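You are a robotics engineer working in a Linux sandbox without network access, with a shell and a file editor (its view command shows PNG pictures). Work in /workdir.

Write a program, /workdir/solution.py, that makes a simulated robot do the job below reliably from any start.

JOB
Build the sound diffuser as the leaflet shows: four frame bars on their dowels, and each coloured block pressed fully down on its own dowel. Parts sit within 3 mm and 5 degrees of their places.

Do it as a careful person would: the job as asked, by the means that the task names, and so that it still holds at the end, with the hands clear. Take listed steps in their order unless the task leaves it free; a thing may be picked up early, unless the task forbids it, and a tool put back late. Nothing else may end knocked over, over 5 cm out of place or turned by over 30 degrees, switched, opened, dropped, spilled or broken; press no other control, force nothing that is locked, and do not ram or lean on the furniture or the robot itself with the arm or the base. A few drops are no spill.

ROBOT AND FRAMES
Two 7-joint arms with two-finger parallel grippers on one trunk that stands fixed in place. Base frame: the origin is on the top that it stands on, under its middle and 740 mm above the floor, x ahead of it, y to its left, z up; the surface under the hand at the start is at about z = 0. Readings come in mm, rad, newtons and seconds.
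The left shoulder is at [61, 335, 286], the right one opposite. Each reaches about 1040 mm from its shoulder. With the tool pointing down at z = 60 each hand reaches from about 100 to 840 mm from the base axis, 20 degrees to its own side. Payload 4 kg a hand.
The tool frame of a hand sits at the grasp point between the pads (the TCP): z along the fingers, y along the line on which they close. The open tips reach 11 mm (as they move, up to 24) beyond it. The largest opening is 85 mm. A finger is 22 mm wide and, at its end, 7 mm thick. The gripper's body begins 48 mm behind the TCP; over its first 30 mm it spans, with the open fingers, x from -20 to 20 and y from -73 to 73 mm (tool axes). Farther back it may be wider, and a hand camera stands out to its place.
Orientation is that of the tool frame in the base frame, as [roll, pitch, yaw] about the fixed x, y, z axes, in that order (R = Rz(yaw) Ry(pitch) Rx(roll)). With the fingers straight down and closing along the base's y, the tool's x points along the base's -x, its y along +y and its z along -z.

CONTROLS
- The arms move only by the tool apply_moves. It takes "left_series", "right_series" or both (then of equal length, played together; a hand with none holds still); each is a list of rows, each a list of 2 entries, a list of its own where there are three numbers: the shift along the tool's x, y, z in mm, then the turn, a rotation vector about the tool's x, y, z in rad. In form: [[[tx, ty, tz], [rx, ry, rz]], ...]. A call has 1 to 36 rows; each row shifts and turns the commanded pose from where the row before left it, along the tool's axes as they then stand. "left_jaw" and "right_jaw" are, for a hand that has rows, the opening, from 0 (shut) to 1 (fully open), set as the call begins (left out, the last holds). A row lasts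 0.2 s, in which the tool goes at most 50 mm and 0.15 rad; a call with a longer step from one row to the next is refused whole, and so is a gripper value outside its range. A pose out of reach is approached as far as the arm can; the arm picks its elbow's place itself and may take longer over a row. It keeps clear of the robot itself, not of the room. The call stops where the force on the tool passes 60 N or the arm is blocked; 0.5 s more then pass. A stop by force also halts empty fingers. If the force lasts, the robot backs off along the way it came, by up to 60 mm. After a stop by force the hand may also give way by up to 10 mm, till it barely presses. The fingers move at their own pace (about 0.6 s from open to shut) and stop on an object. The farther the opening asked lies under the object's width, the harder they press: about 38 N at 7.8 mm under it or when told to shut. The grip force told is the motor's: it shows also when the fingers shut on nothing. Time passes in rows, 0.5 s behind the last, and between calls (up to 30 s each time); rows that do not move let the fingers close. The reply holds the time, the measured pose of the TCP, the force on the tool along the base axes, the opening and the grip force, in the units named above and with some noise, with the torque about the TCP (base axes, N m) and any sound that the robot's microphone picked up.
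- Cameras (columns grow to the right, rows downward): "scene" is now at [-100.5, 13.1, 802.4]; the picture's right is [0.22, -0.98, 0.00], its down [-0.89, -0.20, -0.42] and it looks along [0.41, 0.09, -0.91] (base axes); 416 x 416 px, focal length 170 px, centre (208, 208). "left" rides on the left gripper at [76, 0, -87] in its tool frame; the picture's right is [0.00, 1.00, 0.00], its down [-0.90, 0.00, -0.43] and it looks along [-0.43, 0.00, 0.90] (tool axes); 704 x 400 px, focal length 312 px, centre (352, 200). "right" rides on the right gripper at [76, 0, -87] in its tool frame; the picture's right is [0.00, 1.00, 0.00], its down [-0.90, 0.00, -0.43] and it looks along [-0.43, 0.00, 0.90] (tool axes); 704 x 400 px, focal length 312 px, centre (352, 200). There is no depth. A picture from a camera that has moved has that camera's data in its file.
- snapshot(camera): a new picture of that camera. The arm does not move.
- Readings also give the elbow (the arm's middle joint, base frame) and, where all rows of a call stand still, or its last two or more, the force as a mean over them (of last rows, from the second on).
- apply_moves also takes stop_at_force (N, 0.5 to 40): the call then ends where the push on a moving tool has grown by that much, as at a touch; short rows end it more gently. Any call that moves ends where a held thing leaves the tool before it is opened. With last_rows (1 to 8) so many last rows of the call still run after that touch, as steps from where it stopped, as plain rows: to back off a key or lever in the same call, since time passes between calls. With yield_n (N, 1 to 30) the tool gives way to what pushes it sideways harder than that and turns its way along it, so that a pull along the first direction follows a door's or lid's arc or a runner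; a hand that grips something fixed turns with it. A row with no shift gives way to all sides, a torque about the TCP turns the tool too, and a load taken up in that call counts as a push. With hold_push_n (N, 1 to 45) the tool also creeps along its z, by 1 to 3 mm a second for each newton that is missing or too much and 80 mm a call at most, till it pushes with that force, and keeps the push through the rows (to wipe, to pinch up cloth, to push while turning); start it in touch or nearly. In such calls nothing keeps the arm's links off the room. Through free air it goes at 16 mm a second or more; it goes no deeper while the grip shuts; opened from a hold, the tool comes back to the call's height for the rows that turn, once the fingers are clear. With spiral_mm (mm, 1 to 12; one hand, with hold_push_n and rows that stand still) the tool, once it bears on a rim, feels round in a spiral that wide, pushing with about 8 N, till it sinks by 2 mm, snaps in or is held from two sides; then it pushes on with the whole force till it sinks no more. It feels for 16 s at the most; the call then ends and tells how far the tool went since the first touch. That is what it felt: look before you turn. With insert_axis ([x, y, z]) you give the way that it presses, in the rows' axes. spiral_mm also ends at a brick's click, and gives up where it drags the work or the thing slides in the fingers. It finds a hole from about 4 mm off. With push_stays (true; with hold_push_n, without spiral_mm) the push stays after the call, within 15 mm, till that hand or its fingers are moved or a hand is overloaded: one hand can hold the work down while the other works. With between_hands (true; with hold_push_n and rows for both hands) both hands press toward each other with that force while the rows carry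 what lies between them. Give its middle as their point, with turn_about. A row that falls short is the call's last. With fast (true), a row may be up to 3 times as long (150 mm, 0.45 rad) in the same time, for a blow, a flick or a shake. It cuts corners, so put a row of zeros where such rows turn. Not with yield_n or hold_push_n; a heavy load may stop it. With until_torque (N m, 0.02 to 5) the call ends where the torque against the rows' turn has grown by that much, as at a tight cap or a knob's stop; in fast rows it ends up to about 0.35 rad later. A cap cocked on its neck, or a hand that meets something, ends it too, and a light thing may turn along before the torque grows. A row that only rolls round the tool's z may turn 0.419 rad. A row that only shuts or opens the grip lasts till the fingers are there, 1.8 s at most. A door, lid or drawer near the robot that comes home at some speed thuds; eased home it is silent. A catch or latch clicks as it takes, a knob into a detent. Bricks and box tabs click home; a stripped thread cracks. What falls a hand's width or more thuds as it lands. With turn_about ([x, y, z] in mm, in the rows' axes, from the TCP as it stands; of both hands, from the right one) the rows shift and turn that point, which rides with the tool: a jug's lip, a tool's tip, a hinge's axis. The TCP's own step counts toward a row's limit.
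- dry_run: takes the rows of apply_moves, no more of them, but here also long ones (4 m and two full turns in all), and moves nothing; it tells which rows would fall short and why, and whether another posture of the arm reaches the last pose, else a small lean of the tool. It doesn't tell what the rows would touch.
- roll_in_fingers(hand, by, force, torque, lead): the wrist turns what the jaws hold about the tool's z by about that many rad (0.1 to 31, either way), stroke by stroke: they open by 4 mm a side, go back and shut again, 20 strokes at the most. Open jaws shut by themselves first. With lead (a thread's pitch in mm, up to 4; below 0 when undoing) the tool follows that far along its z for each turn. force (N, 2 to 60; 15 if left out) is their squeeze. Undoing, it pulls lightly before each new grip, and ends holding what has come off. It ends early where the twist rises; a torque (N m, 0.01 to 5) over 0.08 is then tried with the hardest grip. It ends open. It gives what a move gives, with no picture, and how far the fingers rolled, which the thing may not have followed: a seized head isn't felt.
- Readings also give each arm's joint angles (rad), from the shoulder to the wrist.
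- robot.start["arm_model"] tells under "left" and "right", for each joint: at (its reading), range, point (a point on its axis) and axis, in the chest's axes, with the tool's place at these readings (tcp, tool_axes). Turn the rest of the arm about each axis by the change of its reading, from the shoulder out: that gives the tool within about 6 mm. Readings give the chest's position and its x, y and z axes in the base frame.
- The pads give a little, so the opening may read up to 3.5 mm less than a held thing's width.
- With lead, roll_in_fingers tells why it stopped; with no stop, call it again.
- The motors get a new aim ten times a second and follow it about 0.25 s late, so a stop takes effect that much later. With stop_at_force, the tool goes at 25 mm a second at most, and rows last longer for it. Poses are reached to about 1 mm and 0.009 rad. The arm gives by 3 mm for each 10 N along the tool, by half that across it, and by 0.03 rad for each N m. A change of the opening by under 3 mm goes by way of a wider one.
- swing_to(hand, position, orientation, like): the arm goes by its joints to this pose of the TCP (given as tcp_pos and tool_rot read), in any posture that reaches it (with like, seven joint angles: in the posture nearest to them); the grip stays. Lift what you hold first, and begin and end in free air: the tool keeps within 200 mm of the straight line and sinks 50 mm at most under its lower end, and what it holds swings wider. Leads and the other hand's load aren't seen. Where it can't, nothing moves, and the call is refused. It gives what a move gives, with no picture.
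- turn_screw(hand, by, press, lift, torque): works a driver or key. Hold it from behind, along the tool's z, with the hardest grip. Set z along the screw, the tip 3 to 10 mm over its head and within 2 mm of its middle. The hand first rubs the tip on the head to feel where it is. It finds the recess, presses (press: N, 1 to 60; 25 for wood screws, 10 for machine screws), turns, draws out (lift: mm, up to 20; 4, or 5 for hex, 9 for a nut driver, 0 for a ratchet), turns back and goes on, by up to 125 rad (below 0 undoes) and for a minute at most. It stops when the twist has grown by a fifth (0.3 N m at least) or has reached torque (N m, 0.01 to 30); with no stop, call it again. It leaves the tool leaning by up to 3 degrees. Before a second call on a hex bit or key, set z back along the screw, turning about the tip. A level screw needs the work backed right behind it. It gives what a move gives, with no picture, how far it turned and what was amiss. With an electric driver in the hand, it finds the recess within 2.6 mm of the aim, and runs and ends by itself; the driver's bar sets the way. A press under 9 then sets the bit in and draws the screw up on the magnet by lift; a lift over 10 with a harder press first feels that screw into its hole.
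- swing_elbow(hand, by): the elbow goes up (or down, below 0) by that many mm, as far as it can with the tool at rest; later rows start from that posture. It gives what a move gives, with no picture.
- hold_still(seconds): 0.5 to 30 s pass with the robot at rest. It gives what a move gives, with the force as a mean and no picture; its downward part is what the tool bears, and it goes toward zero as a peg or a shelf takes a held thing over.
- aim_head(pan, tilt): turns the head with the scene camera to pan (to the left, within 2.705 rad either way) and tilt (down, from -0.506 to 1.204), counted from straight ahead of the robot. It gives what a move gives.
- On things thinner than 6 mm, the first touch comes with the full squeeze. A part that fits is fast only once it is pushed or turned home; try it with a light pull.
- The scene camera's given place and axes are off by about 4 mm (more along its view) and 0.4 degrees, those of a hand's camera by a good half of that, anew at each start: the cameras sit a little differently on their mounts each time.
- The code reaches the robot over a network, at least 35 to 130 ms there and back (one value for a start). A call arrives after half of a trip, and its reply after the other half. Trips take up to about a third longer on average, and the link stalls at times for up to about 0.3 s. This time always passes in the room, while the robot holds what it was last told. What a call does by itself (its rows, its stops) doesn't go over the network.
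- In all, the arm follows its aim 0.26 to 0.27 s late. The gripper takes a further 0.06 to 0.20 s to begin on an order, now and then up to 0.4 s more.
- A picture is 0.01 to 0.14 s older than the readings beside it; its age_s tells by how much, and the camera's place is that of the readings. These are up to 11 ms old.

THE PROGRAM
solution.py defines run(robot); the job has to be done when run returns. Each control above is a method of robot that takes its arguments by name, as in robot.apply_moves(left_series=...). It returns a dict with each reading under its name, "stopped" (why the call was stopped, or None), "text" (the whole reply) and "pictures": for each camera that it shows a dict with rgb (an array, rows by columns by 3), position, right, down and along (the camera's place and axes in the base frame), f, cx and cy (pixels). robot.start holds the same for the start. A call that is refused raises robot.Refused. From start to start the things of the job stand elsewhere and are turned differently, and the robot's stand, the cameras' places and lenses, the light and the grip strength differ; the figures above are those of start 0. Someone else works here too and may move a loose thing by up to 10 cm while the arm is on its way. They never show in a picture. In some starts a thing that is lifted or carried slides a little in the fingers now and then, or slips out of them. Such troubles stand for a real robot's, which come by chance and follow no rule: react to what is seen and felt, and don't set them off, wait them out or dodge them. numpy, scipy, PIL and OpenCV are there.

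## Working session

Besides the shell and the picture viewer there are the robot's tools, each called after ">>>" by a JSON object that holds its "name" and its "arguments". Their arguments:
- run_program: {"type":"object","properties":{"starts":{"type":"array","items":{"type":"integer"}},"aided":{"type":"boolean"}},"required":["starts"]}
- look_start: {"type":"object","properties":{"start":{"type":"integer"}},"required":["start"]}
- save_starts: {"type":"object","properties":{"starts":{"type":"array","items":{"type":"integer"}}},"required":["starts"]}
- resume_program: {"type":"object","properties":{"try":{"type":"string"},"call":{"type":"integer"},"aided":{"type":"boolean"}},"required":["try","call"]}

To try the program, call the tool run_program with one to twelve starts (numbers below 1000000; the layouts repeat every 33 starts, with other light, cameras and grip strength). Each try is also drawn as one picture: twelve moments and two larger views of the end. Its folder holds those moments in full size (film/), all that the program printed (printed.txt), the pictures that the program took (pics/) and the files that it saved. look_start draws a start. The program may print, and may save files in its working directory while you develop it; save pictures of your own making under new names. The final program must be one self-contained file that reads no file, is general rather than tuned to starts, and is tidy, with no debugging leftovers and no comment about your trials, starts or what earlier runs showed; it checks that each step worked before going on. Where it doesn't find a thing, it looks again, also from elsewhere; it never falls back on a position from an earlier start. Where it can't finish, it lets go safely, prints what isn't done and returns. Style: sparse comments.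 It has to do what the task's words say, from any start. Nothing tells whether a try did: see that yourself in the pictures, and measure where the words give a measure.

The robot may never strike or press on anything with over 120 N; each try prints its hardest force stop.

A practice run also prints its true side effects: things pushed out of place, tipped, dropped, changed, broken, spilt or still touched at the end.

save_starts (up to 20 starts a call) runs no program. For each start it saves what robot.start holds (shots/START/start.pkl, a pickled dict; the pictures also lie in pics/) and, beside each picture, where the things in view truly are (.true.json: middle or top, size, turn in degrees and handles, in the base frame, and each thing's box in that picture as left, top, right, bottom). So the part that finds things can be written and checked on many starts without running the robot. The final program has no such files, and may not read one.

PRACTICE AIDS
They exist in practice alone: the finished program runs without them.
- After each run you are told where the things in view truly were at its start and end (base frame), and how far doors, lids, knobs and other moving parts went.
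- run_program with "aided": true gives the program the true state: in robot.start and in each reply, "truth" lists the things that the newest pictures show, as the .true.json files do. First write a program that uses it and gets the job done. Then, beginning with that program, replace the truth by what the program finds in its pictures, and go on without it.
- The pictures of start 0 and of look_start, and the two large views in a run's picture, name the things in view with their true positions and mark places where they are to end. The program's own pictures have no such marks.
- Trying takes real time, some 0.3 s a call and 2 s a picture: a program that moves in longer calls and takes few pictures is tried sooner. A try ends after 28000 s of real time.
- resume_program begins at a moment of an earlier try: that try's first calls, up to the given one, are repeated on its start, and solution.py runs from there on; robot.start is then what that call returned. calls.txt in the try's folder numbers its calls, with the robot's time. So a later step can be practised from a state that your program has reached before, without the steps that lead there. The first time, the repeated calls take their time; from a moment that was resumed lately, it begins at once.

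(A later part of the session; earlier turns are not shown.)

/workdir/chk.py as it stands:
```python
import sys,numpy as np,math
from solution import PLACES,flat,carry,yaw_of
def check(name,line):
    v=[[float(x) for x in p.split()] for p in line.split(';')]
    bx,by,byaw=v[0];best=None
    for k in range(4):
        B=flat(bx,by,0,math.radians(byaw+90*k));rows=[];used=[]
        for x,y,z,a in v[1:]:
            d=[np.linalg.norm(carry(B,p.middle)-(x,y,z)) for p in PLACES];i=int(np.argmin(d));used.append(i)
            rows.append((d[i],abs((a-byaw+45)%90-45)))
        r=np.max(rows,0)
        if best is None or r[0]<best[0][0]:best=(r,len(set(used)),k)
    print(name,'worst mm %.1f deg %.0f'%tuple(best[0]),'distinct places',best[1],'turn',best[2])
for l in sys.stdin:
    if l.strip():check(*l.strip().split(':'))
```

>>> {"name": "run_program", "arguments": {"starts": [116,117,118,119,120,121]}}

```text
start 116: the program ran to its end; ended at 925 s after 559 calls; force stops 0; side effects: none; picture: runs/040_start116/film.png
truly, at the start (base frame, mm): diffuser back board middle [309.0, 99.0, 15.0], turned -88.0 degrees; frame bar middle [330.0, 375.0, 9.0], turned -172.0 degrees; frame bar middle [266.0, -145.0, 9.0], turned 179.0 degrees; frame bar middle [398.0, 461.0, 9.0], turned -1.0 degrees; frame bar middle [228.0, -205.0, 9.0], turned 179.0 degrees; white block middle [455.0, 203.0, 18.0], turned -27.0 degrees; white block middle [175.0, -55.0, 18.0], turned 55.0 degrees; orange block middle [477.0, 23.0, 30.0], turned -149.0 degrees; orange block middle [456.0, 383.0, 30.0], turned -18.0 degrees; orange block middle [157.0, 155.0, 30.0], turned 14.0 degrees; orange block middle [112.0, 242.0, 30.0], turned 9.0 degrees; teal block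 middle [252.0, -94.0, 43.0], turned 151.0 degrees; teal block middle [297.0, 258.0, 43.0], turned 142.0 degrees; teal block middle [318.0, -45.0, 43.0], turned 44.0 degrees; teal block middle [221.0, 269.0, 43.0], turned -74.0 degrees; black block middle [101.0, -70.0, 55.0], turned -83.0 degrees
truly, at the end (base frame, mm): diffuser back board middle [310.0, 100.0, 15.0], turned -88.0 degrees; frame bar middle [322.0, 16.0, 29.0], turned -177.0 degrees; frame bar middle [298.0, 184.0, 29.0], turned 2.0 degrees; frame bar middle [226.0, 88.0, 29.0], turned -88.0 degrees; frame bar middle [395.0, 112.0, 29.0], turned 92.0 degrees; white block middle [327.0, 157.0, 38.0], turned 2.0 degrees; white block middle [255.0, 79.0, 38.0], turned 93.0 degrees; white block middle [369.0, 46.0, 38.0], turned -178.0 degrees; orange block middle [366.0, 121.0, 50.0], turned 92.0 degrees; orange block middle [292.0, 80.0, 50.0], turned -178.0 degrees; orange block middle [252.0, 154.0, 50.0], turned -88.0 degrees; orange block middle [256.0, 42.0, 50.0], turned 2.0 degrees; teal block middle [289.0, 155.0, 63.0], turned -178.0 degrees; teal block middle [328.0, 119.0, 63.0], turned 2.0 degrees; teal block middle [367.0, 83.0, 63.0], turned 2.0 degrees; teal block middle [294.0, 43.0, 63.0], turned -178.0 degrees
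All parts are fitted.

start 117: the program ran to its end; ended at 840 s after 535 calls; force stops 0; side effects: none; picture: runs/040_start117/film.png
truly, at the start (base frame, mm): diffuser back board middle [325.0, -10.0, 15.0], turned -90.0 degrees; frame bar middle [259.0, 246.0, 9.0], turned 157.0 degrees; frame bar middle [298.0, -254.0, 9.0], turned -155.0 degrees; frame bar middle [450.0, 335.0, 9.0], turned -158.0 degrees; frame bar middle [286.0, -349.0, 9.0], turned 178.0 degrees; white block middle [462.0, 138.0, 18.0], turned 13.0 degrees; white block middle [385.0, -160.0, 18.0], turned -52.0 degrees; white block middle [430.0, 258.0, 18.0], turned 162.0 degrees; orange block middle [155.0, -203.0, 30.0], turned 156.0 degrees; orange block middle [113.0, 113.0, 30.0], turned -153.0 degrees; orange block middle [78.0, -162.0, 30.0], turned -116.0 degrees; orange block middle [183.0, 69.0, 30.0], turned -167.0 degrees; teal block middle [130.0, -20.0, 43.0], turned -71.0 degrees; teal block middle [117.0, 186.0, 43.0], turned -140.0 degrees; teal block middle [149.0, -109.0, 43.0], turned 14.0 degrees; teal block middle [186.0, 136.0, 43.0], turned 46.0 degrees
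truly, at the end (base frame, mm): diffuser back board middle [322.0, -10.0, 15.0], turned -90.0 degrees; frame bar middle [238.0, -18.0, 29.0], turned 90.0 degrees; frame bar middle [407.0, 0.0, 29.0], turned 90.0 degrees; frame bar middle [332.0, -94.0, 29.0], turned -180.0 degrees; frame bar middle [313.0, 75.0, 29.0], turned 180.0 degrees; white block middle [341.0, 47.0, 38.0], turned 180.0 degrees; white block middle [266.0, -28.0, 38.0], turned 180.0 degrees; white block middle [379.0, -66.0, 38.0], turned 90.0 degrees; orange block middle [379.0, 9.0, 50.0], turned 0.0 degrees; orange block middle [266.0, -66.0, 50.0], turned -90.0 degrees; orange block middle [304.0, -28.0, 50.0], turned 90.0 degrees; orange block middle [266.0, 47.0, 50.0], turned 179.0 degrees; teal block middle [379.0, -28.0, 63.0], turned -91.0 degrees; teal block middle [304.0, 47.0, 63.0], turned 180.0 degrees; teal block middle [304.0, -66.0, 63.0], turned -90.0 degrees; teal block middle [341.0, 9.0, 63.0], turned -90.0 degrees
All parts are fitted.

start 118: the program ran to its end; ended at 918 s after 557 calls; force stops 0; side effects: none; picture: runs/040_start118/film.png
truly, at the start (base frame, mm): diffuser back board middle [333.0, 175.0, 15.0], turned -88.0 degrees; frame bar middle [367.0, 478.0, 9.0], turned -180.0 degrees; frame bar middle [363.0, -52.0, 9.0], turned -166.0 degrees; frame bar middle [84.0, 410.0, 9.0], turned -6.0 degrees; frame bar middle [417.0, -137.0, 9.0], turned -173.0 degrees; white block middle [234.0, 448.0, 18.0], turned -2.0 degrees; white block middle [139.0, 254.0, 18.0], turned -15.0 degrees; white block middle [331.0, 425.0, 18.0], turned -77.0 degrees; orange block middle [146.0, -103.0, 30.0], turned -176.0 degrees; orange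 block middle [424.0, 412.0, 30.0], turned 159.0 degrees; orange block middle [373.0, 34.0, 30.0], turned 39.0 degrees; orange block middle [321.0, 534.0, 30.0], turned 141.0 degrees; teal block middle [467.0, 70.0, 43.0], turned -101.0 degrees; teal block middle [288.0, 325.0, 43.0], turned 29.0 degrees; teal block middle [474.0, 272.0, 43.0], turned 80.0 degrees; teal block middle [177.0, 326.0, 43.0], turned 51.0 degrees
truly, at the end (base frame, mm): diffuser back board middle [332.0, 176.0, 15.0], turned -89.0 degrees; frame bar middle [416.0, 187.0, 29.0], turned 91.0 degrees; frame bar middle [321.0, 260.0, 29.0], turned 1.0 degrees; frame bar middle [343.0, 92.0, 29.0], turned -179.0 degrees; frame bar middle [248.0, 165.0, 29.0], turned -89.0 degrees; white block middle [277.0, 156.0, 38.0], turned 2.0 degrees; white block middle [390.0, 121.0, 38.0], turned -179.0 degrees; white block middle [350.0, 232.0, 38.0], turned -179.0 degrees; orange block middle [314.0, 156.0, 50.0], turned -89.0 degrees; orange block middle [278.0, 118.0, 50.0], turned 2.0 degrees; orange block middle [388.0, 196.0, 50.0], turned -89.0 degrees; orange block middle [275.0, 231.0, 50.0], turned -179.0 degrees; teal block middle [312.0, 231.0, 63.0], turned 1.0 degrees; teal block middle [315.0, 119.0, 63.0], turned -89.0 degrees; teal block middle [389.0, 158.0, 63.0], turned -89.0 degrees; teal block middle [351.0, 195.0, 63.0], turned 91.0 degrees
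All parts are fitted.

start 119: the program ran to its end; ended at 1090 s after 636 calls; force stops 0; side effects: none; picture: runs/040_start119/film.png
truly, at the start (base frame, mm): diffuser back board middle [296.0, 185.0, 15.0], turned -92.0 degrees; frame bar middle [287.0, 463.0, 9.0], turned -8.0 degrees; frame bar middle [288.0, -86.0, 9.0], turned -176.0 degrees; frame bar middle [294.0, -141.0, 9.0], turned 178.0 degrees; white block middle [412.0, 441.0, 18.0], turned -177.0 degrees; white block middle [465.0, 166.0, 18.0], turned 105.0 degrees; white block middle [506.0, 469.0, 18.0], turned -78.0 degrees; orange block middle [460.0, -25.0, 30.0], turned -150.0 degrees; orange block middle [469.0, 54.0, 30.0], turned -134.0 degrees; orange block middle [471.0, 350.0, 30.0], turned -87.0 degrees; teal block middle [235.0, 29.0, 43.0], turned 6.0 degrees; teal block middle [144.0, 350.0, 43.0], turned -52.0 degrees; teal block middle [462.0, 259.0, 43.0], turned 105.0 degrees; teal block middle [339.0, 341.0, 43.0], turned 166.0 degrees; black block middle [360.0, -28.0, 55.0], turned -69.0 degrees; black block middle [246.0, 341.0, 55.0], turned 123.0 degrees
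truly, at the end (base frame, mm): diffuser back board middle [294.0, 185.0, 15.0], turned -92.0 degrees; frame bar middle [288.0, 271.0, 29.0], turned -2.0 degrees; frame bar middle [209.0, 180.0, 29.0], turned -92.0 degrees; frame bar middle [379.0, 191.0, 29.0], turned 88.0 degrees; frame bar middle [299.0, 100.0, 29.0], turned -2.0 degrees; white block middle [237.0, 169.0, 38.0], turned 88.0 degrees; white block middle [315.0, 241.0, 38.0], turned 88.0 degrees; white block middle [348.0, 127.0, 38.0], turned -92.0 degrees; orange block middle [240.0, 244.0, 50.0], turned 87.0 degrees; orange block middle [236.0, 131.0, 50.0], turned 88.0 degrees; orange block middle [351.0, 202.0, 50.0], turned 87.0 degrees; orange block middle [274.0, 167.0, 50.0], turned 178.0 degrees; teal block middle [277.0, 242.0, 63.0], turned -92.0 degrees; teal block middle [273.0, 130.0, 63.0], turned 178.0 degrees; teal block middle [349.0, 164.0, 63.0], turned 87.0 degrees; teal block middle [313.0, 203.0, 63.0], turned 178.0 degrees
Looking again: the fingers met something on the way down
Looking again: the white part slipped out
All parts are fitted.

start 120: the program ran to its end; ended at 977 s after 566 calls; force stops 0; side effects: none; picture: runs/040_start120/film.png
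truly, at the start (base frame, mm): diffuser back board middle [272.0, 135.0, 15.0], turned -88.0 degrees; frame bar middle [270.0, 412.0, 9.0], turned -180.0 degrees; frame bar middle [118.0, -67.0, 9.0], turned 95.0 degrees; frame bar middle [182.0, 490.0, 9.0], turned 162.0 degrees; frame bar middle [269.0, -197.0, 9.0], turned 177.0 degrees; white block middle [333.0, 360.0, 18.0], turned 173.0 degrees; white block middle [223.0, -2.0, 18.0], turned -17.0 degrees; white block middle [98.0, 202.0, 18.0], turned 9.0 degrees; orange block middle [307.0, -120.0, 30.0], turned 41.0 degrees; orange block middle [390.0, 335.0, 30.0], turned -74.0 degrees; orange block middle [435.0, 260.0, 30.0], turned 95.0 degrees; orange block middle [228.0, 359.0, 30.0], turned -66.0 degrees; teal block middle [393.0, -156.0, 43.0], turned -65.0 degrees; teal block middle [177.0, 287.0, 43.0], turned -35.0 degrees; teal block middle [409.0, 124.0, 43.0], turned -15.0 degrees; teal block middle [424.0, 429.0, 43.0], turned 155.0 degrees
truly, at the end (base frame, mm): diffuser back board middle [273.0, 134.0, 15.0], turned -89.0 degrees; frame bar middle [188.0, 123.0, 29.0], turned 91.0 degrees; frame bar middle [261.0, 219.0, 29.0], turned 1.0 degrees; frame bar middle [357.0, 146.0, 29.0], turned -89.0 degrees; frame bar middle [283.0, 50.0, 29.0], turned -179.0 degrees; white block middle [330.0, 80.0, 38.0], turned 91.0 degrees; white block middle [290.0, 191.0, 38.0], turned 2.0 degrees; white block middle [217.0, 114.0, 38.0], turned -179.0 degrees; orange block middle [215.0, 189.0, 50.0], turned 2.0 degrees; orange block middle [328.0, 155.0, 50.0], turned -178.0 degrees; orange block middle [254.0, 115.0, 50.0], turned 91.0 degrees; orange block middle [218.0, 77.0, 50.0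], turned -88.0 degrees; teal block middle [252.0, 190.0, 63.0], turned -179.0 degrees; teal block middle [291.0, 154.0, 63.0], turned -179.0 degrees; teal block middle [329.0, 117.0, 63.0], turned -88.0 degrees; teal block middle [255.0, 78.0, 63.0], turned 2.0 degrees
Looking again: the fingers did not close on the bar part
All parts are fitted.

start 121: the program ran to its end; ended at 1046 s after 608 calls; force stops 0; side effects: none; picture: runs/040_start121/film.png
truly, at the start (base frame, mm): diffuser back board middle [316.0, -43.0, 15.0], turned -85.0 degrees; frame bar middle [274.0, 262.0, 9.0], turned 175.0 degrees; frame bar middle [123.0, -57.0, 9.0], turned 58.0 degrees; frame bar middle [333.0, 355.0, 9.0], turned 170.0 degrees; frame bar middle [237.0, -320.0, 9.0], turned -171.0 degrees; white block middle [130.0, 256.0, 18.0], turned 154.0 degrees; white block middle [164.0, -189.0, 18.0], turned 152.0 degrees; white block middle [129.0, 118.0, 18.0], turned 16.0 degrees; orange block middle [470.0, -161.0, 30.0], turned -168.0 degrees; orange block middle [281.0, 189.0, 30.0], turned 64.0 degrees; orange block middle [319.0, -241.0, 30.0], turned -86.0 degrees; orange block middle [261.0, 116.0, 30.0], turned -117.0 degrees; teal block middle [509.0, -270.0, 43.0], turned -173.0 degrees; teal block middle [444.0, 172.0, 43.0], turned 155.0 degrees; teal block middle [445.0, -334.0, 43.0], turned 62.0 degrees; teal block middle [475.0, 113.0, 43.0], turned 94.0 degrees
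truly, at the end (base frame, mm): diffuser back board middle [317.0, -41.0, 15.0], turned -86.0 degrees; frame bar middle [234.0, -56.0, 29.0], turned 94.0 degrees; frame bar middle [401.0, -26.0, 29.0], turned -86.0 degrees; frame bar middle [332.0, -125.0, 29.0], turned 4.0 degrees; frame bar middle [302.0, 43.0, 29.0], turned -176.0 degrees; white block middle [377.0, -93.0, 38.0], turned -176.0 degrees; white block middle [332.0, 17.0, 38.0], turned -176.0 degrees; white block middle [262.0, -64.0, 38.0], turned -85.0 degrees; orange block middle [265.0, -101.0, 50.0], turned -86.0 degrees; orange block middle [300.0, -61.0, 50.0], turned -85.0 degrees; orange block middle [257.0, 11.0, 50.0], turned -86.0 degrees; orange block middle [372.0, -18.0, 50.0], turned 95.0 degrees; teal block middle [334.0, -21.0, 63.0], turned 94.0 degrees; teal block middle [375.0, -55.0, 63.0], turned 94.0 degrees; teal block middle [303.0, -98.0, 63.0], turned 4.0 degrees; teal block middle [294.0, 14.0, 63.0], turned 4.0 degrees
Looking again: the fingers met something on the way down
Looking again: the white part slipped out
All parts are fitted.
```

>>> {"name": "run_program", "arguments": {"starts": [122,123,124,125,126,127]}}

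```text
start 122: the program ran to its end; ended at 966 s after 570 calls; force stops 0; side effects: none; picture: runs/041_start122/film.png
truly, at the start (base frame, mm): diffuser back board middle [333.0, 105.0, 15.0], turned -90.0 degrees; frame bar middle [281.0, 318.0, 9.0], turned -176.0 degrees; frame bar middle [378.0, -193.0, 9.0], turned -178.0 degrees; frame bar middle [308.0, 391.0, 9.0], turned -177.0 degrees; frame bar middle [253.0, -238.0, 9.0], turned 180.0 degrees; white block middle [120.0, 175.0, 18.0], turned -139.0 degrees; white block middle [475.0, 118.0, 18.0], turned 48.0 degrees; white block middle [211.0, 244.0, 18.0], turned 29.0 degrees; orange block middle [297.0, -131.0, 30.0], turned 18.0 degrees; orange block middle [278.0, -65.0, 30.0], turned 174.0 degrees; orange block middle [328.0, 246.0, 30.0], turned -46.0 degrees; teal block middle [69.0, -127.0, 43.0], turned -21.0 degrees; teal block middle [471.0, 189.0, 43.0], turned -120.0 degrees; teal block middle [507.0, -205.0, 43.0], turned 164.0 degrees; teal block middle [409.0, 272.0, 43.0], turned 179.0 degrees; black block middle [198.0, 26.0, 55.0], turned 54.0 degrees
truly, at the end (base frame, mm): diffuser back board middle [332.0, 104.0, 15.0], turned -90.0 degrees; frame bar middle [417.0, 113.0, 29.0], turned -90.0 degrees; frame bar middle [248.0, 94.0, 29.0], turned -90.0 degrees; frame bar middle [341.0, 19.0, 29.0], turned -180.0 degrees; frame bar middle [323.0, 188.0, 29.0], turned 0.0 degrees; white block middle [389.0, 48.0, 38.0], turned 90.0 degrees; white block middle [351.0, 160.0, 38.0], turned -89.0 degrees; white block middle [276.0, 85.0, 38.0], turned -90.0 degrees; orange block middle [313.0, 85.0, 50.0], turned 180.0 degrees; orange block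 middle [276.0, 47.0, 50.0], turned 90.0 degrees; orange block middle [388.0, 123.0, 50.0], turned 90.0 degrees; orange block middle [276.0, 160.0, 50.0], turned -90.0 degrees; teal block middle [351.0, 123.0, 63.0], turned 0.0 degrees; teal block middle [313.0, 160.0, 63.0], turned 0.0 degrees; teal block middle [314.0, 47.0, 63.0], turned 0.0 degrees; teal block middle [388.0, 85.0, 63.0], turned -180.0 degrees
Looking again: the orange part is not where it was
Looking again: the orange part is not where it was
Looking again: the black part slipped out
All parts are fitted.

start 123: the program ran to its end; ended at 957 s after 602 calls; force stops 0; side effects: none; picture: runs/041_start123/film.png
truly, at the start (base frame, mm): diffuser back board middle [325.0, 190.0, 15.0], turned -90.0 degrees; frame bar middle [320.0, 462.0, 9.0], turned -180.0 degrees; frame bar middle [161.0, -86.0, 9.0], turned 80.0 degrees; frame bar middle [247.0, 517.0, 9.0], turned -170.0 degrees; frame bar middle [367.0, -100.0, 9.0], turned 164.0 degrees; white block middle [454.0, 540.0, 18.0], turned 163.0 degrees; white block middle [237.0, -93.0, 18.0], turned -16.0 degrees; white block middle [404.0, 406.0, 18.0], turned 171.0 degrees; orange block middle [459.0, 62.0, 30.0], turned 31.0 degrees; orange block middle [478.0, 455.0, 30.0], turned 31.0 degrees; orange block middle [175.0, 239.0, 30.0], turned 114.0 degrees; orange block middle [460.0, 298.0, 30.0], turned -88.0 degrees; teal block middle [185.0, 74.0, 43.0], turned 148.0 degrees; teal block middle [200.0, 379.0, 43.0], turned 45.0 degrees; teal block middle [337.0, -16.0, 43.0], turned 120.0 degrees; teal block middle [466.0, 376.0, 43.0], turned 98.0 degrees
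truly, at the end (base frame, mm): diffuser back board middle [326.0, 190.0, 15.0], turned -90.0 degrees; frame bar middle [242.0, 181.0, 29.0], turned 90.0 degrees; frame bar middle [410.0, 199.0, 29.0], turned -90.0 degrees; frame bar middle [317.0, 275.0, 29.0], turned -180.0 degrees; frame bar middle [335.0, 106.0, 29.0], turned 180.0 degrees; white block middle [345.0, 246.0, 38.0], turned 90.0 degrees; white block middle [382.0, 134.0, 38.0], turned 180.0 degrees; white block middle [270.0, 172.0, 38.0], turned -179.0 degrees; orange block middle [382.0, 209.0, 50.0], turned 0.0 degrees; orange block middle [270.0, 247.0, 50.0], turned -90.0 degrees; orange block middle [307.0, 172.0, 50.0], turned 90.0 degrees; orange block middle [270.0, 134.0, 50.0], turned -90.0 degrees; teal block middle [345.0, 209.0, 63.0], turned 180.0 degrees; teal block middle [307.0, 134.0, 63.0], turned -90.0 degrees; teal block middle [308.0, 247.0, 63.0], turned 180.0 degrees; teal block middle [382.0, 171.0, 63.0], turned 90.0 degrees
Looking again: the bar part did not go onto its dowel
All parts are fitted.

start 124: the program ran to its end; ended at 856 s after 531 calls; force stops 0; side effects: none; picture: runs/041_start124/film.png
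truly, at the start (base frame, mm): diffuser back board middle [325.0, -110.0, 15.0], turned -90.0 degrees; frame bar middle [57.0, 98.0, 9.0], turned -168.0 degrees; frame bar middle [308.0, -317.0, 9.0], turned 95.0 degrees; frame bar middle [191.0, 224.0, 9.0], turned -172.0 degrees; frame bar middle [366.0, -440.0, 9.0], turned 3.0 degrees; white block middle [246.0, 55.0, 18.0], turned -63.0 degrees; white block middle [119.0, -183.0, 18.0], turned 176.0 degrees; white block middle [143.0, 31.0, 18.0], turned 29.0 degrees; orange block middle [205.0, -357.0, 30.0], turned -18.0 degrees; orange block middle [405.0, 65.0, 30.0], turned -153.0 degrees; orange block middle [463.0, -168.0, 30.0], turned 157.0 degrees; orange block middle [384.0, 147.0, 30.0], turned -68.0 degrees; teal block middle [174.0, -255.0, 43.0], turned 94.0 degrees; teal block middle [536.0, 174.0, 43.0], turned -162.0 degrees; teal block middle [233.0, -239.0, 43.0], turned -163.0 degrees; teal block middle [337.0, 46.0, 43.0], turned 95.0 degrees
truly, at the end (base frame, mm): diffuser back board middle [325.0, -112.0, 15.0], turned -91.0 degrees; frame bar middle [241.0, -120.0, 29.0], turned -91.0 degrees; frame bar middle [318.0, -27.0, 29.0], turned 179.0 degrees; frame bar middle [410.0, -103.0, 29.0], turned 89.0 degrees; frame bar middle [333.0, -197.0, 29.0], turned -1.0 degrees; white block middle [269.0, -130.0, 38.0], turned -91.0 degrees; white block middle [345.0, -56.0, 38.0], turned -91.0 degrees; white block middle [381.0, -169.0, 38.0], turned -91.0 degrees; orange block middle [268.0, -168.0, 50.0], turned -1.0 degrees; orange block middle [382.0, -94.0, 50.0], turned 179.0 degrees; orange block middle [306.0, -130.0, 50.0], turned -1.0 degrees; orange block middle [270.0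, -55.0, 50.0], turned 179.0 degrees; teal block middle [306.0, -168.0, 63.0], turned 0.0 degrees; teal block middle [344.0, -93.0, 63.0], turned 90.0 degrees; teal block middle [381.0, -131.0, 63.0], turned -91.0 degrees; teal block middle [307.0, -55.0, 63.0], turned 0.0 degrees
All parts are fitted.

start 125: the program ran to its end; ended at 885 s after 539 calls; force stops 0; side effects: none; picture: runs/041_start125/film.png
truly, at the start (base frame, mm): diffuser back board middle [316.0, 96.0, 15.0], turned -99.0 degrees; frame bar middle [294.0, 411.0, 9.0], turned 178.0 degrees; frame bar middle [389.0, -113.0, 9.0], turned 0.0 degrees; frame bar middle [460.0, 363.0, 9.0], turned 97.0 degrees; frame bar middle [258.0, -172.0, 9.0], turned 175.0 degrees; white block middle [149.0, 60.0, 18.0], turned 4.0 degrees; white block middle [473.0, 232.0, 18.0], turned 133.0 degrees; orange block middle [232.0, -82.0, 30.0], turned -109.0 degrees; orange block middle [362.0, 359.0, 30.0], turned 92.0 degrees; orange block middle [166.0, -29.0, 30.0], turned -153.0 degrees; orange block middle [412.0, 521.0, 30.0], turned -82.0 degrees; teal block middle [441.0, -65.0, 43.0], turned 13.0 degrees; teal block middle [406.0, 288.0, 43.0], turned -95.0 degrees; teal block middle [132.0, 246.0, 43.0], turned 61.0 degrees; teal block middle [187.0, 336.0, 43.0], turned -48.0 degrees; black block middle [140.0, 174.0, 55.0], turned -27.0 degrees
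truly, at the end (base frame, mm): diffuser back board middle [317.0, 97.0, 15.0], turned -99.0 degrees; frame bar middle [232.0, 102.0, 29.0], turned 81.0 degrees; frame bar middle [312.0, 12.0, 29.0], turned -9.0 degrees; frame bar middle [402.0, 92.0, 29.0], turned -99.0 degrees; frame bar middle [321.0, 182.0, 29.0], turned 171.0 degrees; white block middle [258.0, 87.0, 38.0], turned -99.0 degrees; white block middle [344.0, 149.0, 38.0], turned -9.0 degrees; white block middle [363.0, 32.0, 38.0], turned -10.0 degrees; orange block middle [270.0, 161.0, 50.0], turned 80.0 degrees; orange block middle [252.0, 50.0, 50.0], turned -100.0 degrees; orange block middle [295.0, 81.0, 50.0], turned -99.0 degrees; orange block middle [375.0, 106.0, 50.0], turned 170.0 degrees; teal block middle [307.0, 155.0, 63.0], turned 80.0 degrees; teal block middle [369.0, 69.0, 63.0], turned -99.0 degrees; teal block middle [289.0, 44.0, 63.0], turned -99.0 degrees; teal block middle [338.0, 112.0, 63.0], turned 171.0 degrees
Looking again: the fingers met something on the way down
All parts are fitted.

start 126: the program ran to its end; ended at 872 s after 526 calls; force stops 0; side effects: none; picture: runs/041_start126/film.png
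truly, at the start (base frame, mm): diffuser back board middle [325.0, -10.0, 15.0], turned -90.0 degrees; frame bar middle [113.0, 200.0, 9.0], turned -50.0 degrees; frame bar middle [154.0, -249.0, 9.0], turned 4.0 degrees; frame bar middle [425.0, 350.0, 9.0], turned -13.0 degrees; frame bar middle [234.0, -316.0, 9.0], turned -173.0 degrees; white block middle [290.0, 248.0, 18.0], turned -100.0 degrees; white block middle [488.0, -260.0, 18.0], turned -90.0 degrees; white block middle [463.0, 75.0, 18.0], turned 92.0 degrees; orange block middle [158.0, -132.0, 30.0], turned 179.0 degrees; orange block middle [150.0, 63.0, 30.0], turned 112.0 degrees; orange block middle [388.0, -204.0, 30.0], turned 144.0 degrees; orange block middle [377.0, 154.0, 30.0], turned 77.0 degrees; teal block middle [91.0, -128.0, 43.0], turned -112.0 degrees; teal block middle [213.0, 351.0, 43.0], turned -85.0 degrees; teal block middle [486.0, -135.0, 43.0], turned 72.0 degrees; teal block middle [303.0, 150.0, 43.0], turned -125.0 degrees
truly, at the end (base frame, mm): diffuser back board middle [325.0, -11.0, 15.0], turned -91.0 degrees; frame bar middle [240.0, -19.0, 29.0], turned 89.0 degrees; frame bar middle [317.0, 74.0, 29.0], turned -1.0 degrees; frame bar middle [333.0, -96.0, 29.0], turned 179.0 degrees; frame bar middle [410.0, -3.0, 29.0], turned -91.0 degrees; white block middle [269.0, -29.0, 38.0], turned 179.0 degrees; white block middle [344.0, 45.0, 38.0], turned -91.0 degrees; white block middle [381.0, -68.0, 38.0], turned -1.0 degrees; orange block middle [268.0, -67.0, 50.0], turned -91.0 degrees; orange block middle [381.0, 7.0, 50.0], turned -1.0 degrees; orange block middle [269.0, 46.0, 50.0], turned -1.0 degrees; orange block middle [306.0, -30.0, 50.0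], turned -91.0 degrees; teal block middle [344.0, 8.0, 63.0], turned 89.0 degrees; teal block middle [306.0, -67.0, 63.0], turned 180.0 degrees; teal block middle [381.0, -30.0, 63.0], turned 89.0 degrees; teal block middle [307.0, 45.0, 63.0], turned 89.0 degrees
All parts are fitted.

start 127: the program ran to its end; ended at 1024 s after 599 calls; force stops 0; side effects: none; picture: runs/041_start127/film.png
truly, at the start (base frame, mm): diffuser back board middle [325.0, 190.0, 15.0], turned -90.0 degrees; frame bar middle [353.0, 493.0, 9.0], turned -171.0 degrees; frame bar middle [102.0, -50.0, 9.0], turned -107.0 degrees; frame bar middle [326.0, 424.0, 9.0], turned -7.0 degrees; frame bar middle [316.0, -131.0, 9.0], turned 180.0 degrees; white block middle [471.0, 48.0, 18.0], turned 48.0 degrees; white block middle [474.0, 385.0, 18.0], turned -71.0 degrees; orange block middle [465.0, 124.0, 30.0], turned 48.0 degrees; orange block middle [293.0, 354.0, 30.0], turned 153.0 degrees; orange block middle [250.0, 46.0, 30.0], turned 135.0 degrees; orange block middle [167.0, 344.0, 30.0], turned 14.0 degrees; teal block middle [412.0, -2.0, 43.0], turned 92.0 degrees; teal block middle [455.0, 575.0, 43.0], turned 137.0 degrees; teal block middle [486.0, -115.0, 43.0], turned -131.0 degrees; teal block middle [145.0, 274.0, 43.0], turned -109.0 degrees; black block middle [152.0, 100.0, 55.0], turned -127.0 degrees
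truly, at the end (base frame, mm): diffuser back board middle [326.0, 191.0, 15.0], turned -89.0 degrees; frame bar middle [411.0, 202.0, 29.0], turned 91.0 degrees; frame bar middle [336.0, 107.0, 29.0], turned 1.0 degrees; frame bar middle [316.0, 276.0, 29.0], turned 1.0 degrees; frame bar middle [241.0, 181.0, 29.0], turned -89.0 degrees; white block middle [383.0, 136.0, 38.0], turned 0.0 degrees; white block middle [344.0, 248.0, 38.0], turned 90.0 degrees; white block middle [270.0, 172.0, 38.0], turned -180.0 degrees; orange block middle [382.0, 211.0, 50.0], turned -90.0 degrees; orange block middle [269.0, 247.0, 50.0], turned 91.0 degrees; orange block middle [307.0, 172.0, 50.0], turned 1.0 degrees; orange block middle [271.0, 134.0, 50.0], turned -88.0 degrees; teal block middle [306.0, 247.0, 63.0], turned 91.0 degrees; teal block middle [382.0, 173.0, 63.0], turned 91.0 degrees; teal block middle [344.0, 210.0, 63.0], turned -89.0 degrees; teal block middle [308.0, 135.0, 63.0], turned 90.0 degrees
Looking again: the bar part has slid too far in the fingers
Looking again: the bar part is not where it was
All parts are fitted.
```

```bash
cd /workdir && python chk.py <<'E'
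116:310 100 -88;322 16 29 -177;298 184 29 2;226 88 29 -88;395 112 29 92;327 157 38 2;255 79 38 93;369 46 38 -178;366 121 50 92;292 80 50 -178;252 154 50 -88;256 42 50 2;289 155 63 -178;328 119 63 2;367 83 63 2;294 43 63 -178
117:322 -10 -90;238 -18 29 90;407 0 29 90;332 -94 29 -180;313 75 29 180;341 47 38 180;266 -28 38 180;379 -66 38 90;379 9 50 0;266 -66 50 -90;304 -28 50 90;266 47 50 179;379 -28 63 -91;304 47 63 180;304 -66 63 -90;341 9 63 -90
118:332 176 -89;416 187 29 91;321 260 29 1;343 92 29 -179;248 165 29 -89;277 156 38 2;390 121 38 -179;350 232 38 -179;314 156 50 -89;278 118 50 2;388 196 50 -89;275 231 50 -179;312 231 63 1;315 119 63 -89;389 158 63 -89;351 195 63 91
119:294 185 -92;288 271 29 -2;209 180 29 -92;379 191 29 88;299 100 29 -2;237 169 38 88;315 241 38 88;348 127 38 -92;240 244 50 87;236 131 50 88;351 202 50 87;274 167 50 178;277 242 63 -92;273 130 63 178;349 164 63 87;313 203 63 178
120:273 134 -89;188 123 29 91;261 219 29 1;357 146 29 -89;283 50 29 -179;330 80 38 91;290 191 38 2;217 114 38 -179;215 189 50 2;328 155 50 -178;254 115 50 91;218 77 50 -88;252 190 63 -179;291 154 63 -179;329 117 63 -88;255 78 63 2
121:317 -41 -86;234 -56 29 94;401 -26 29 -86;332 -125 29 4;302 43 29 -176;377 -93 38 -176;332 17 38 -176;262 -64 38 -85;265 -101 50 -86;300 -61 50 -85;257 11 50 -86;372 -18 50 95;334 -21 63 94;375 -55 63 94;303 -98 63 4;294 14 63 4
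E
python chkb.py 040 116:310,100,-88 117:322,-10,-90 118:332,176,-89 119:294,185,-92 120:273,134,-89 121:317,-41,-86
```

```text
116 worst mm 1.1 deg 1 distinct places 15 turn 0
117 worst mm 1.2 deg 1 distinct places 15 turn 0
118 worst mm 1.4 deg 1 distinct places 15 turn 0
119 worst mm 1.4 deg 1 distinct places 15 turn 0
120 worst mm 1.7 deg 1 distinct places 15 turn 0
121 worst mm 1.2 deg 1 distinct places 15 turn 0
116 board support 0.73 0.3mm 0deg (0.99) 0.1mm 0deg (0.95) 0.1mm 0deg (0.94)
117 board support 0.70 1.3mm 0deg (0.99) 0.8mm 1deg (0.95) 0.7mm 0deg (0.92)
118 board support 0.69 0.6mm 1deg (0.98) 0.5mm 0deg (0.98) 0.7mm 0deg (0.90)
119 board support 0.72 0.8mm 0deg (0.95) 0.6mm 0deg (0.95) 0.9mm 0deg (0.98)
120 board support 0.74 0.3mm 0deg (1.00) 0.5mm 0deg (0.99) 0.4mm 0deg (0.99)
121 board support 0.65 0.5mm 0deg (0.82) 0.5mm 2deg (0.80) 1.5mm 1deg (0.86)
```

View /workdir/tmp/m.png

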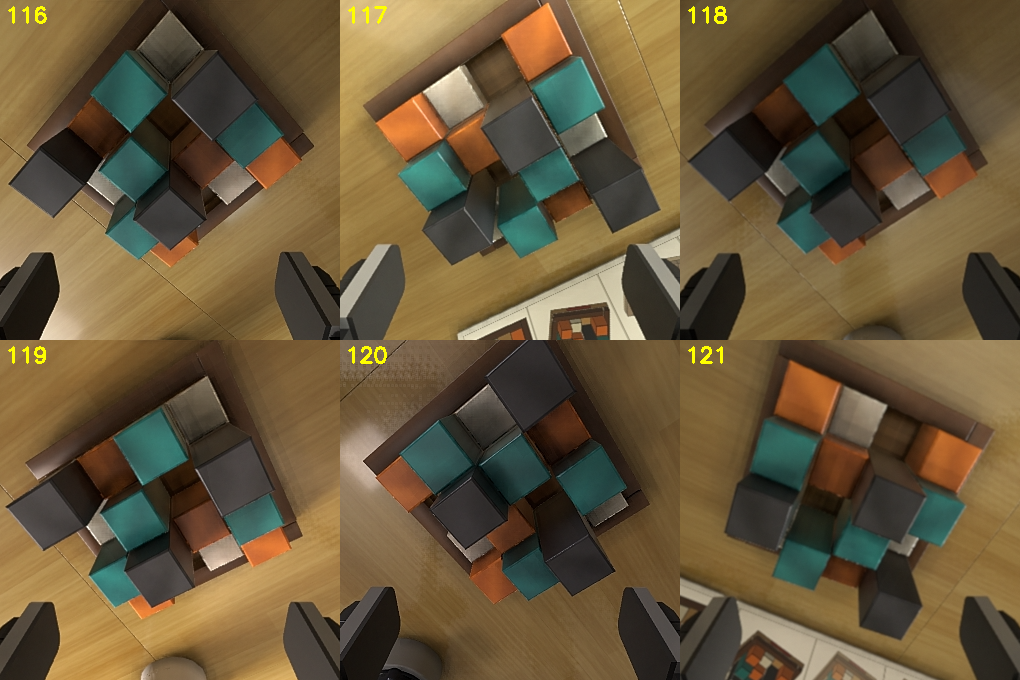

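```bash
cd /workdir && python chk.py <<'E'
122:332 104 -90;417 113 29 -90;248 94 29 -90;341 19 29 -180;323 188 29 0;389 48 38 90;351 160 38 -89;276 85 38 -90;313 85 50 180;276 47 50 90;388 123 50 90;276 160 50 -90;351 123 63 0;313 160 63 0;314 47 63 0;388 85 63 -180
123:326 190 -90;242 181 29 90;410 199 29 -90;317 275 29 -180;335 106 29 180;345 246 38 90;382 134 38 180;270 172 38 -179;382 209 50 0;270 247 50 -90;307 172 50 90;270 134 50 -90;345 209 63 180;307 134 63 -90;308 247 63 180;382 171 63 90
124:325 -112 -91;241 -120 29 -91;318 -27 29 179;410 -103 29 89;333 -197 29 -1;269 -130 38 -91;345 -56 38 -91;381 -169 38 -91;268 -168 50 -1;382 -94 50 179;306 -130 50 -1;270 -55 50 179;306 -168 63 0;344 -93 63 90;381 -131 63 -91;307 -55 63 0
125:317 97 -99;232 102 29 81;312 12 29 -9;402 92 29 -99;321 182 29 171;258 87 38 -99;344 149 38 -9;363 32 38 -10;270 161 50 80;252 50 50 -100;295 81 50 -99;375 106 50 170;307 155 63 80;369 69 63 -99;289 44 63 -99;338 112 63 171
126:325 -11 -91;240 -19 29 89;317 74 29 -1;333 -96 29 179;410 -3 29 -91;269 -29 38 179;344 45 38 -91;381 -68 38 -1;268 -67 50 -91;381 7 50 -1;269 46 50 -1;306 -30 50 -91;344 8 63 89;306 -67 63 180;381 -30 63 89;307 45 63 89
127:326 191 -89;411 202 29 91;336 107 29 1;316 276 29 1;241 181 29 -89;383 136 38 0;344 248 38 90;270 172 38 -180;382 211 50 -90;269 247 50 91;307 172 50 1;271 134 50 -88;306 247 63 91;382 173 63 91;344 210 63 -89;308 135 63 90
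E
python chkb.py 041 122:332,104,-90 123:326,190,-90 124:325,-112,-91 125:317,97,-99 126:325,-11,-91 127:326,191,-89
md5sum solution.py tmp/final_040.py; grep -n "#" solution.py; grep -nE "^import|^from" solution.py
```

```text
122 worst mm 1.2 deg 1 distinct places 15 turn 0
123 worst mm 1.2 deg 1 distinct places 15 turn 0
124 worst mm 1.5 deg 1 distinct places 15 turn 0
125 worst mm 1.1 deg 1 distinct places 15 turn 0
126 worst mm 1.0 deg 1 distinct places 15 turn 0
127 worst mm 1.0 deg 1 distinct places 15 turn 0
122 board support 0.64 1.6mm 0deg (0.77) 0.9mm 0deg (0.84) 0.7mm 0deg (0.85)
123 board support 0.71 0.5mm 0deg (0.99) 1.2mm 0deg (0.95) 1.9mm 1deg (0.92)
124 board support 0.63 0.6mm 0deg (0.97) 1.2mm 0deg (0.92) 2.3mm 0deg (0.84)
125 board support 0.74 0.3mm 1deg (0.96) 0.2mm 0deg (0.98) 1.0mm 0deg (0.94)
126 board support 0.75 0.3mm 0deg (0.99) 0.4mm 0deg (1.00) 0.3mm 0deg (0.91)
127 board support 0.65 0.4mm 0deg (0.89) 0.4mm 0deg (0.93) 0.8mm 1deg (0.93)
5b0a93abe997785974d887df82a528ad  solution.py
5b0a93abe997785974d887df82a528ad  tmp/final_040.py
15:# The kit, in mm. PATTERN is the leaflet's view from above, with the board's label at the bottom.
29:# The robot, in mm.
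219:# Colours as (log G, log G/B, log R/G) relative to the table's: mean, spreads, correlations (12, 13, 23).
1268:        self.faint = []  # Parts that were seen poorly.
1269:        self.unsure, self.guessed = [], []  # Parts whose holes are still to be sought, or were sought in vain.
1416:        if view.eye[2] < 1.5 * part.top:  # A level view does not tell how far off a tall part stands.
2:import copy
3:import functools
4:import itertools
5:import math
7:import cv2
8:import numpy as np
9:from scipy import ndimage
10:from scipy.spatial.transform import Rotation
```

View /workdir/tmp/m.png

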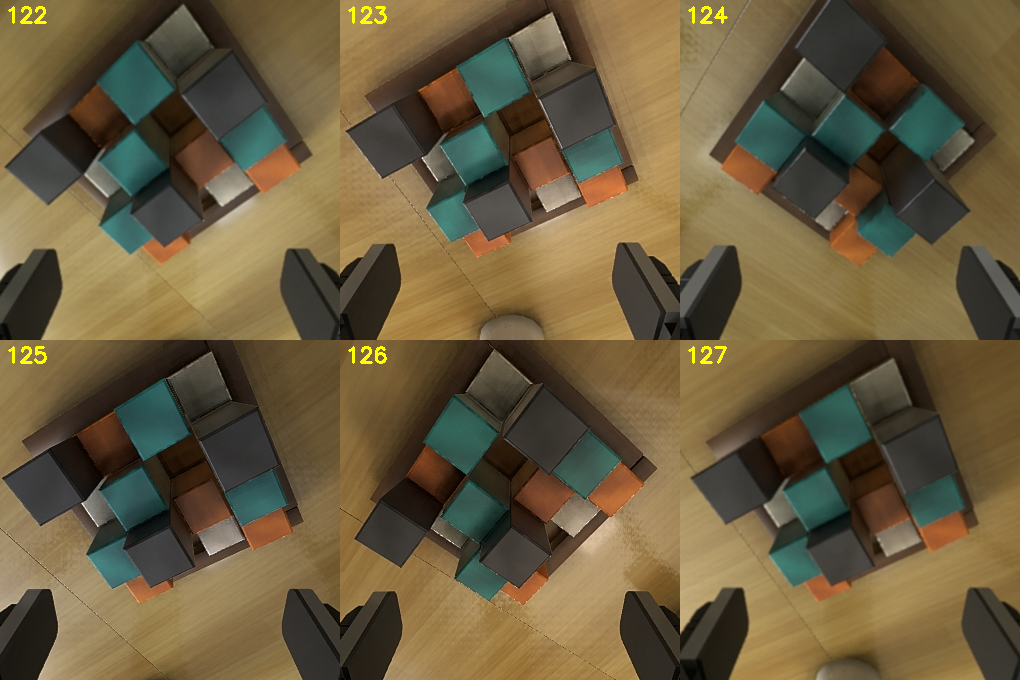

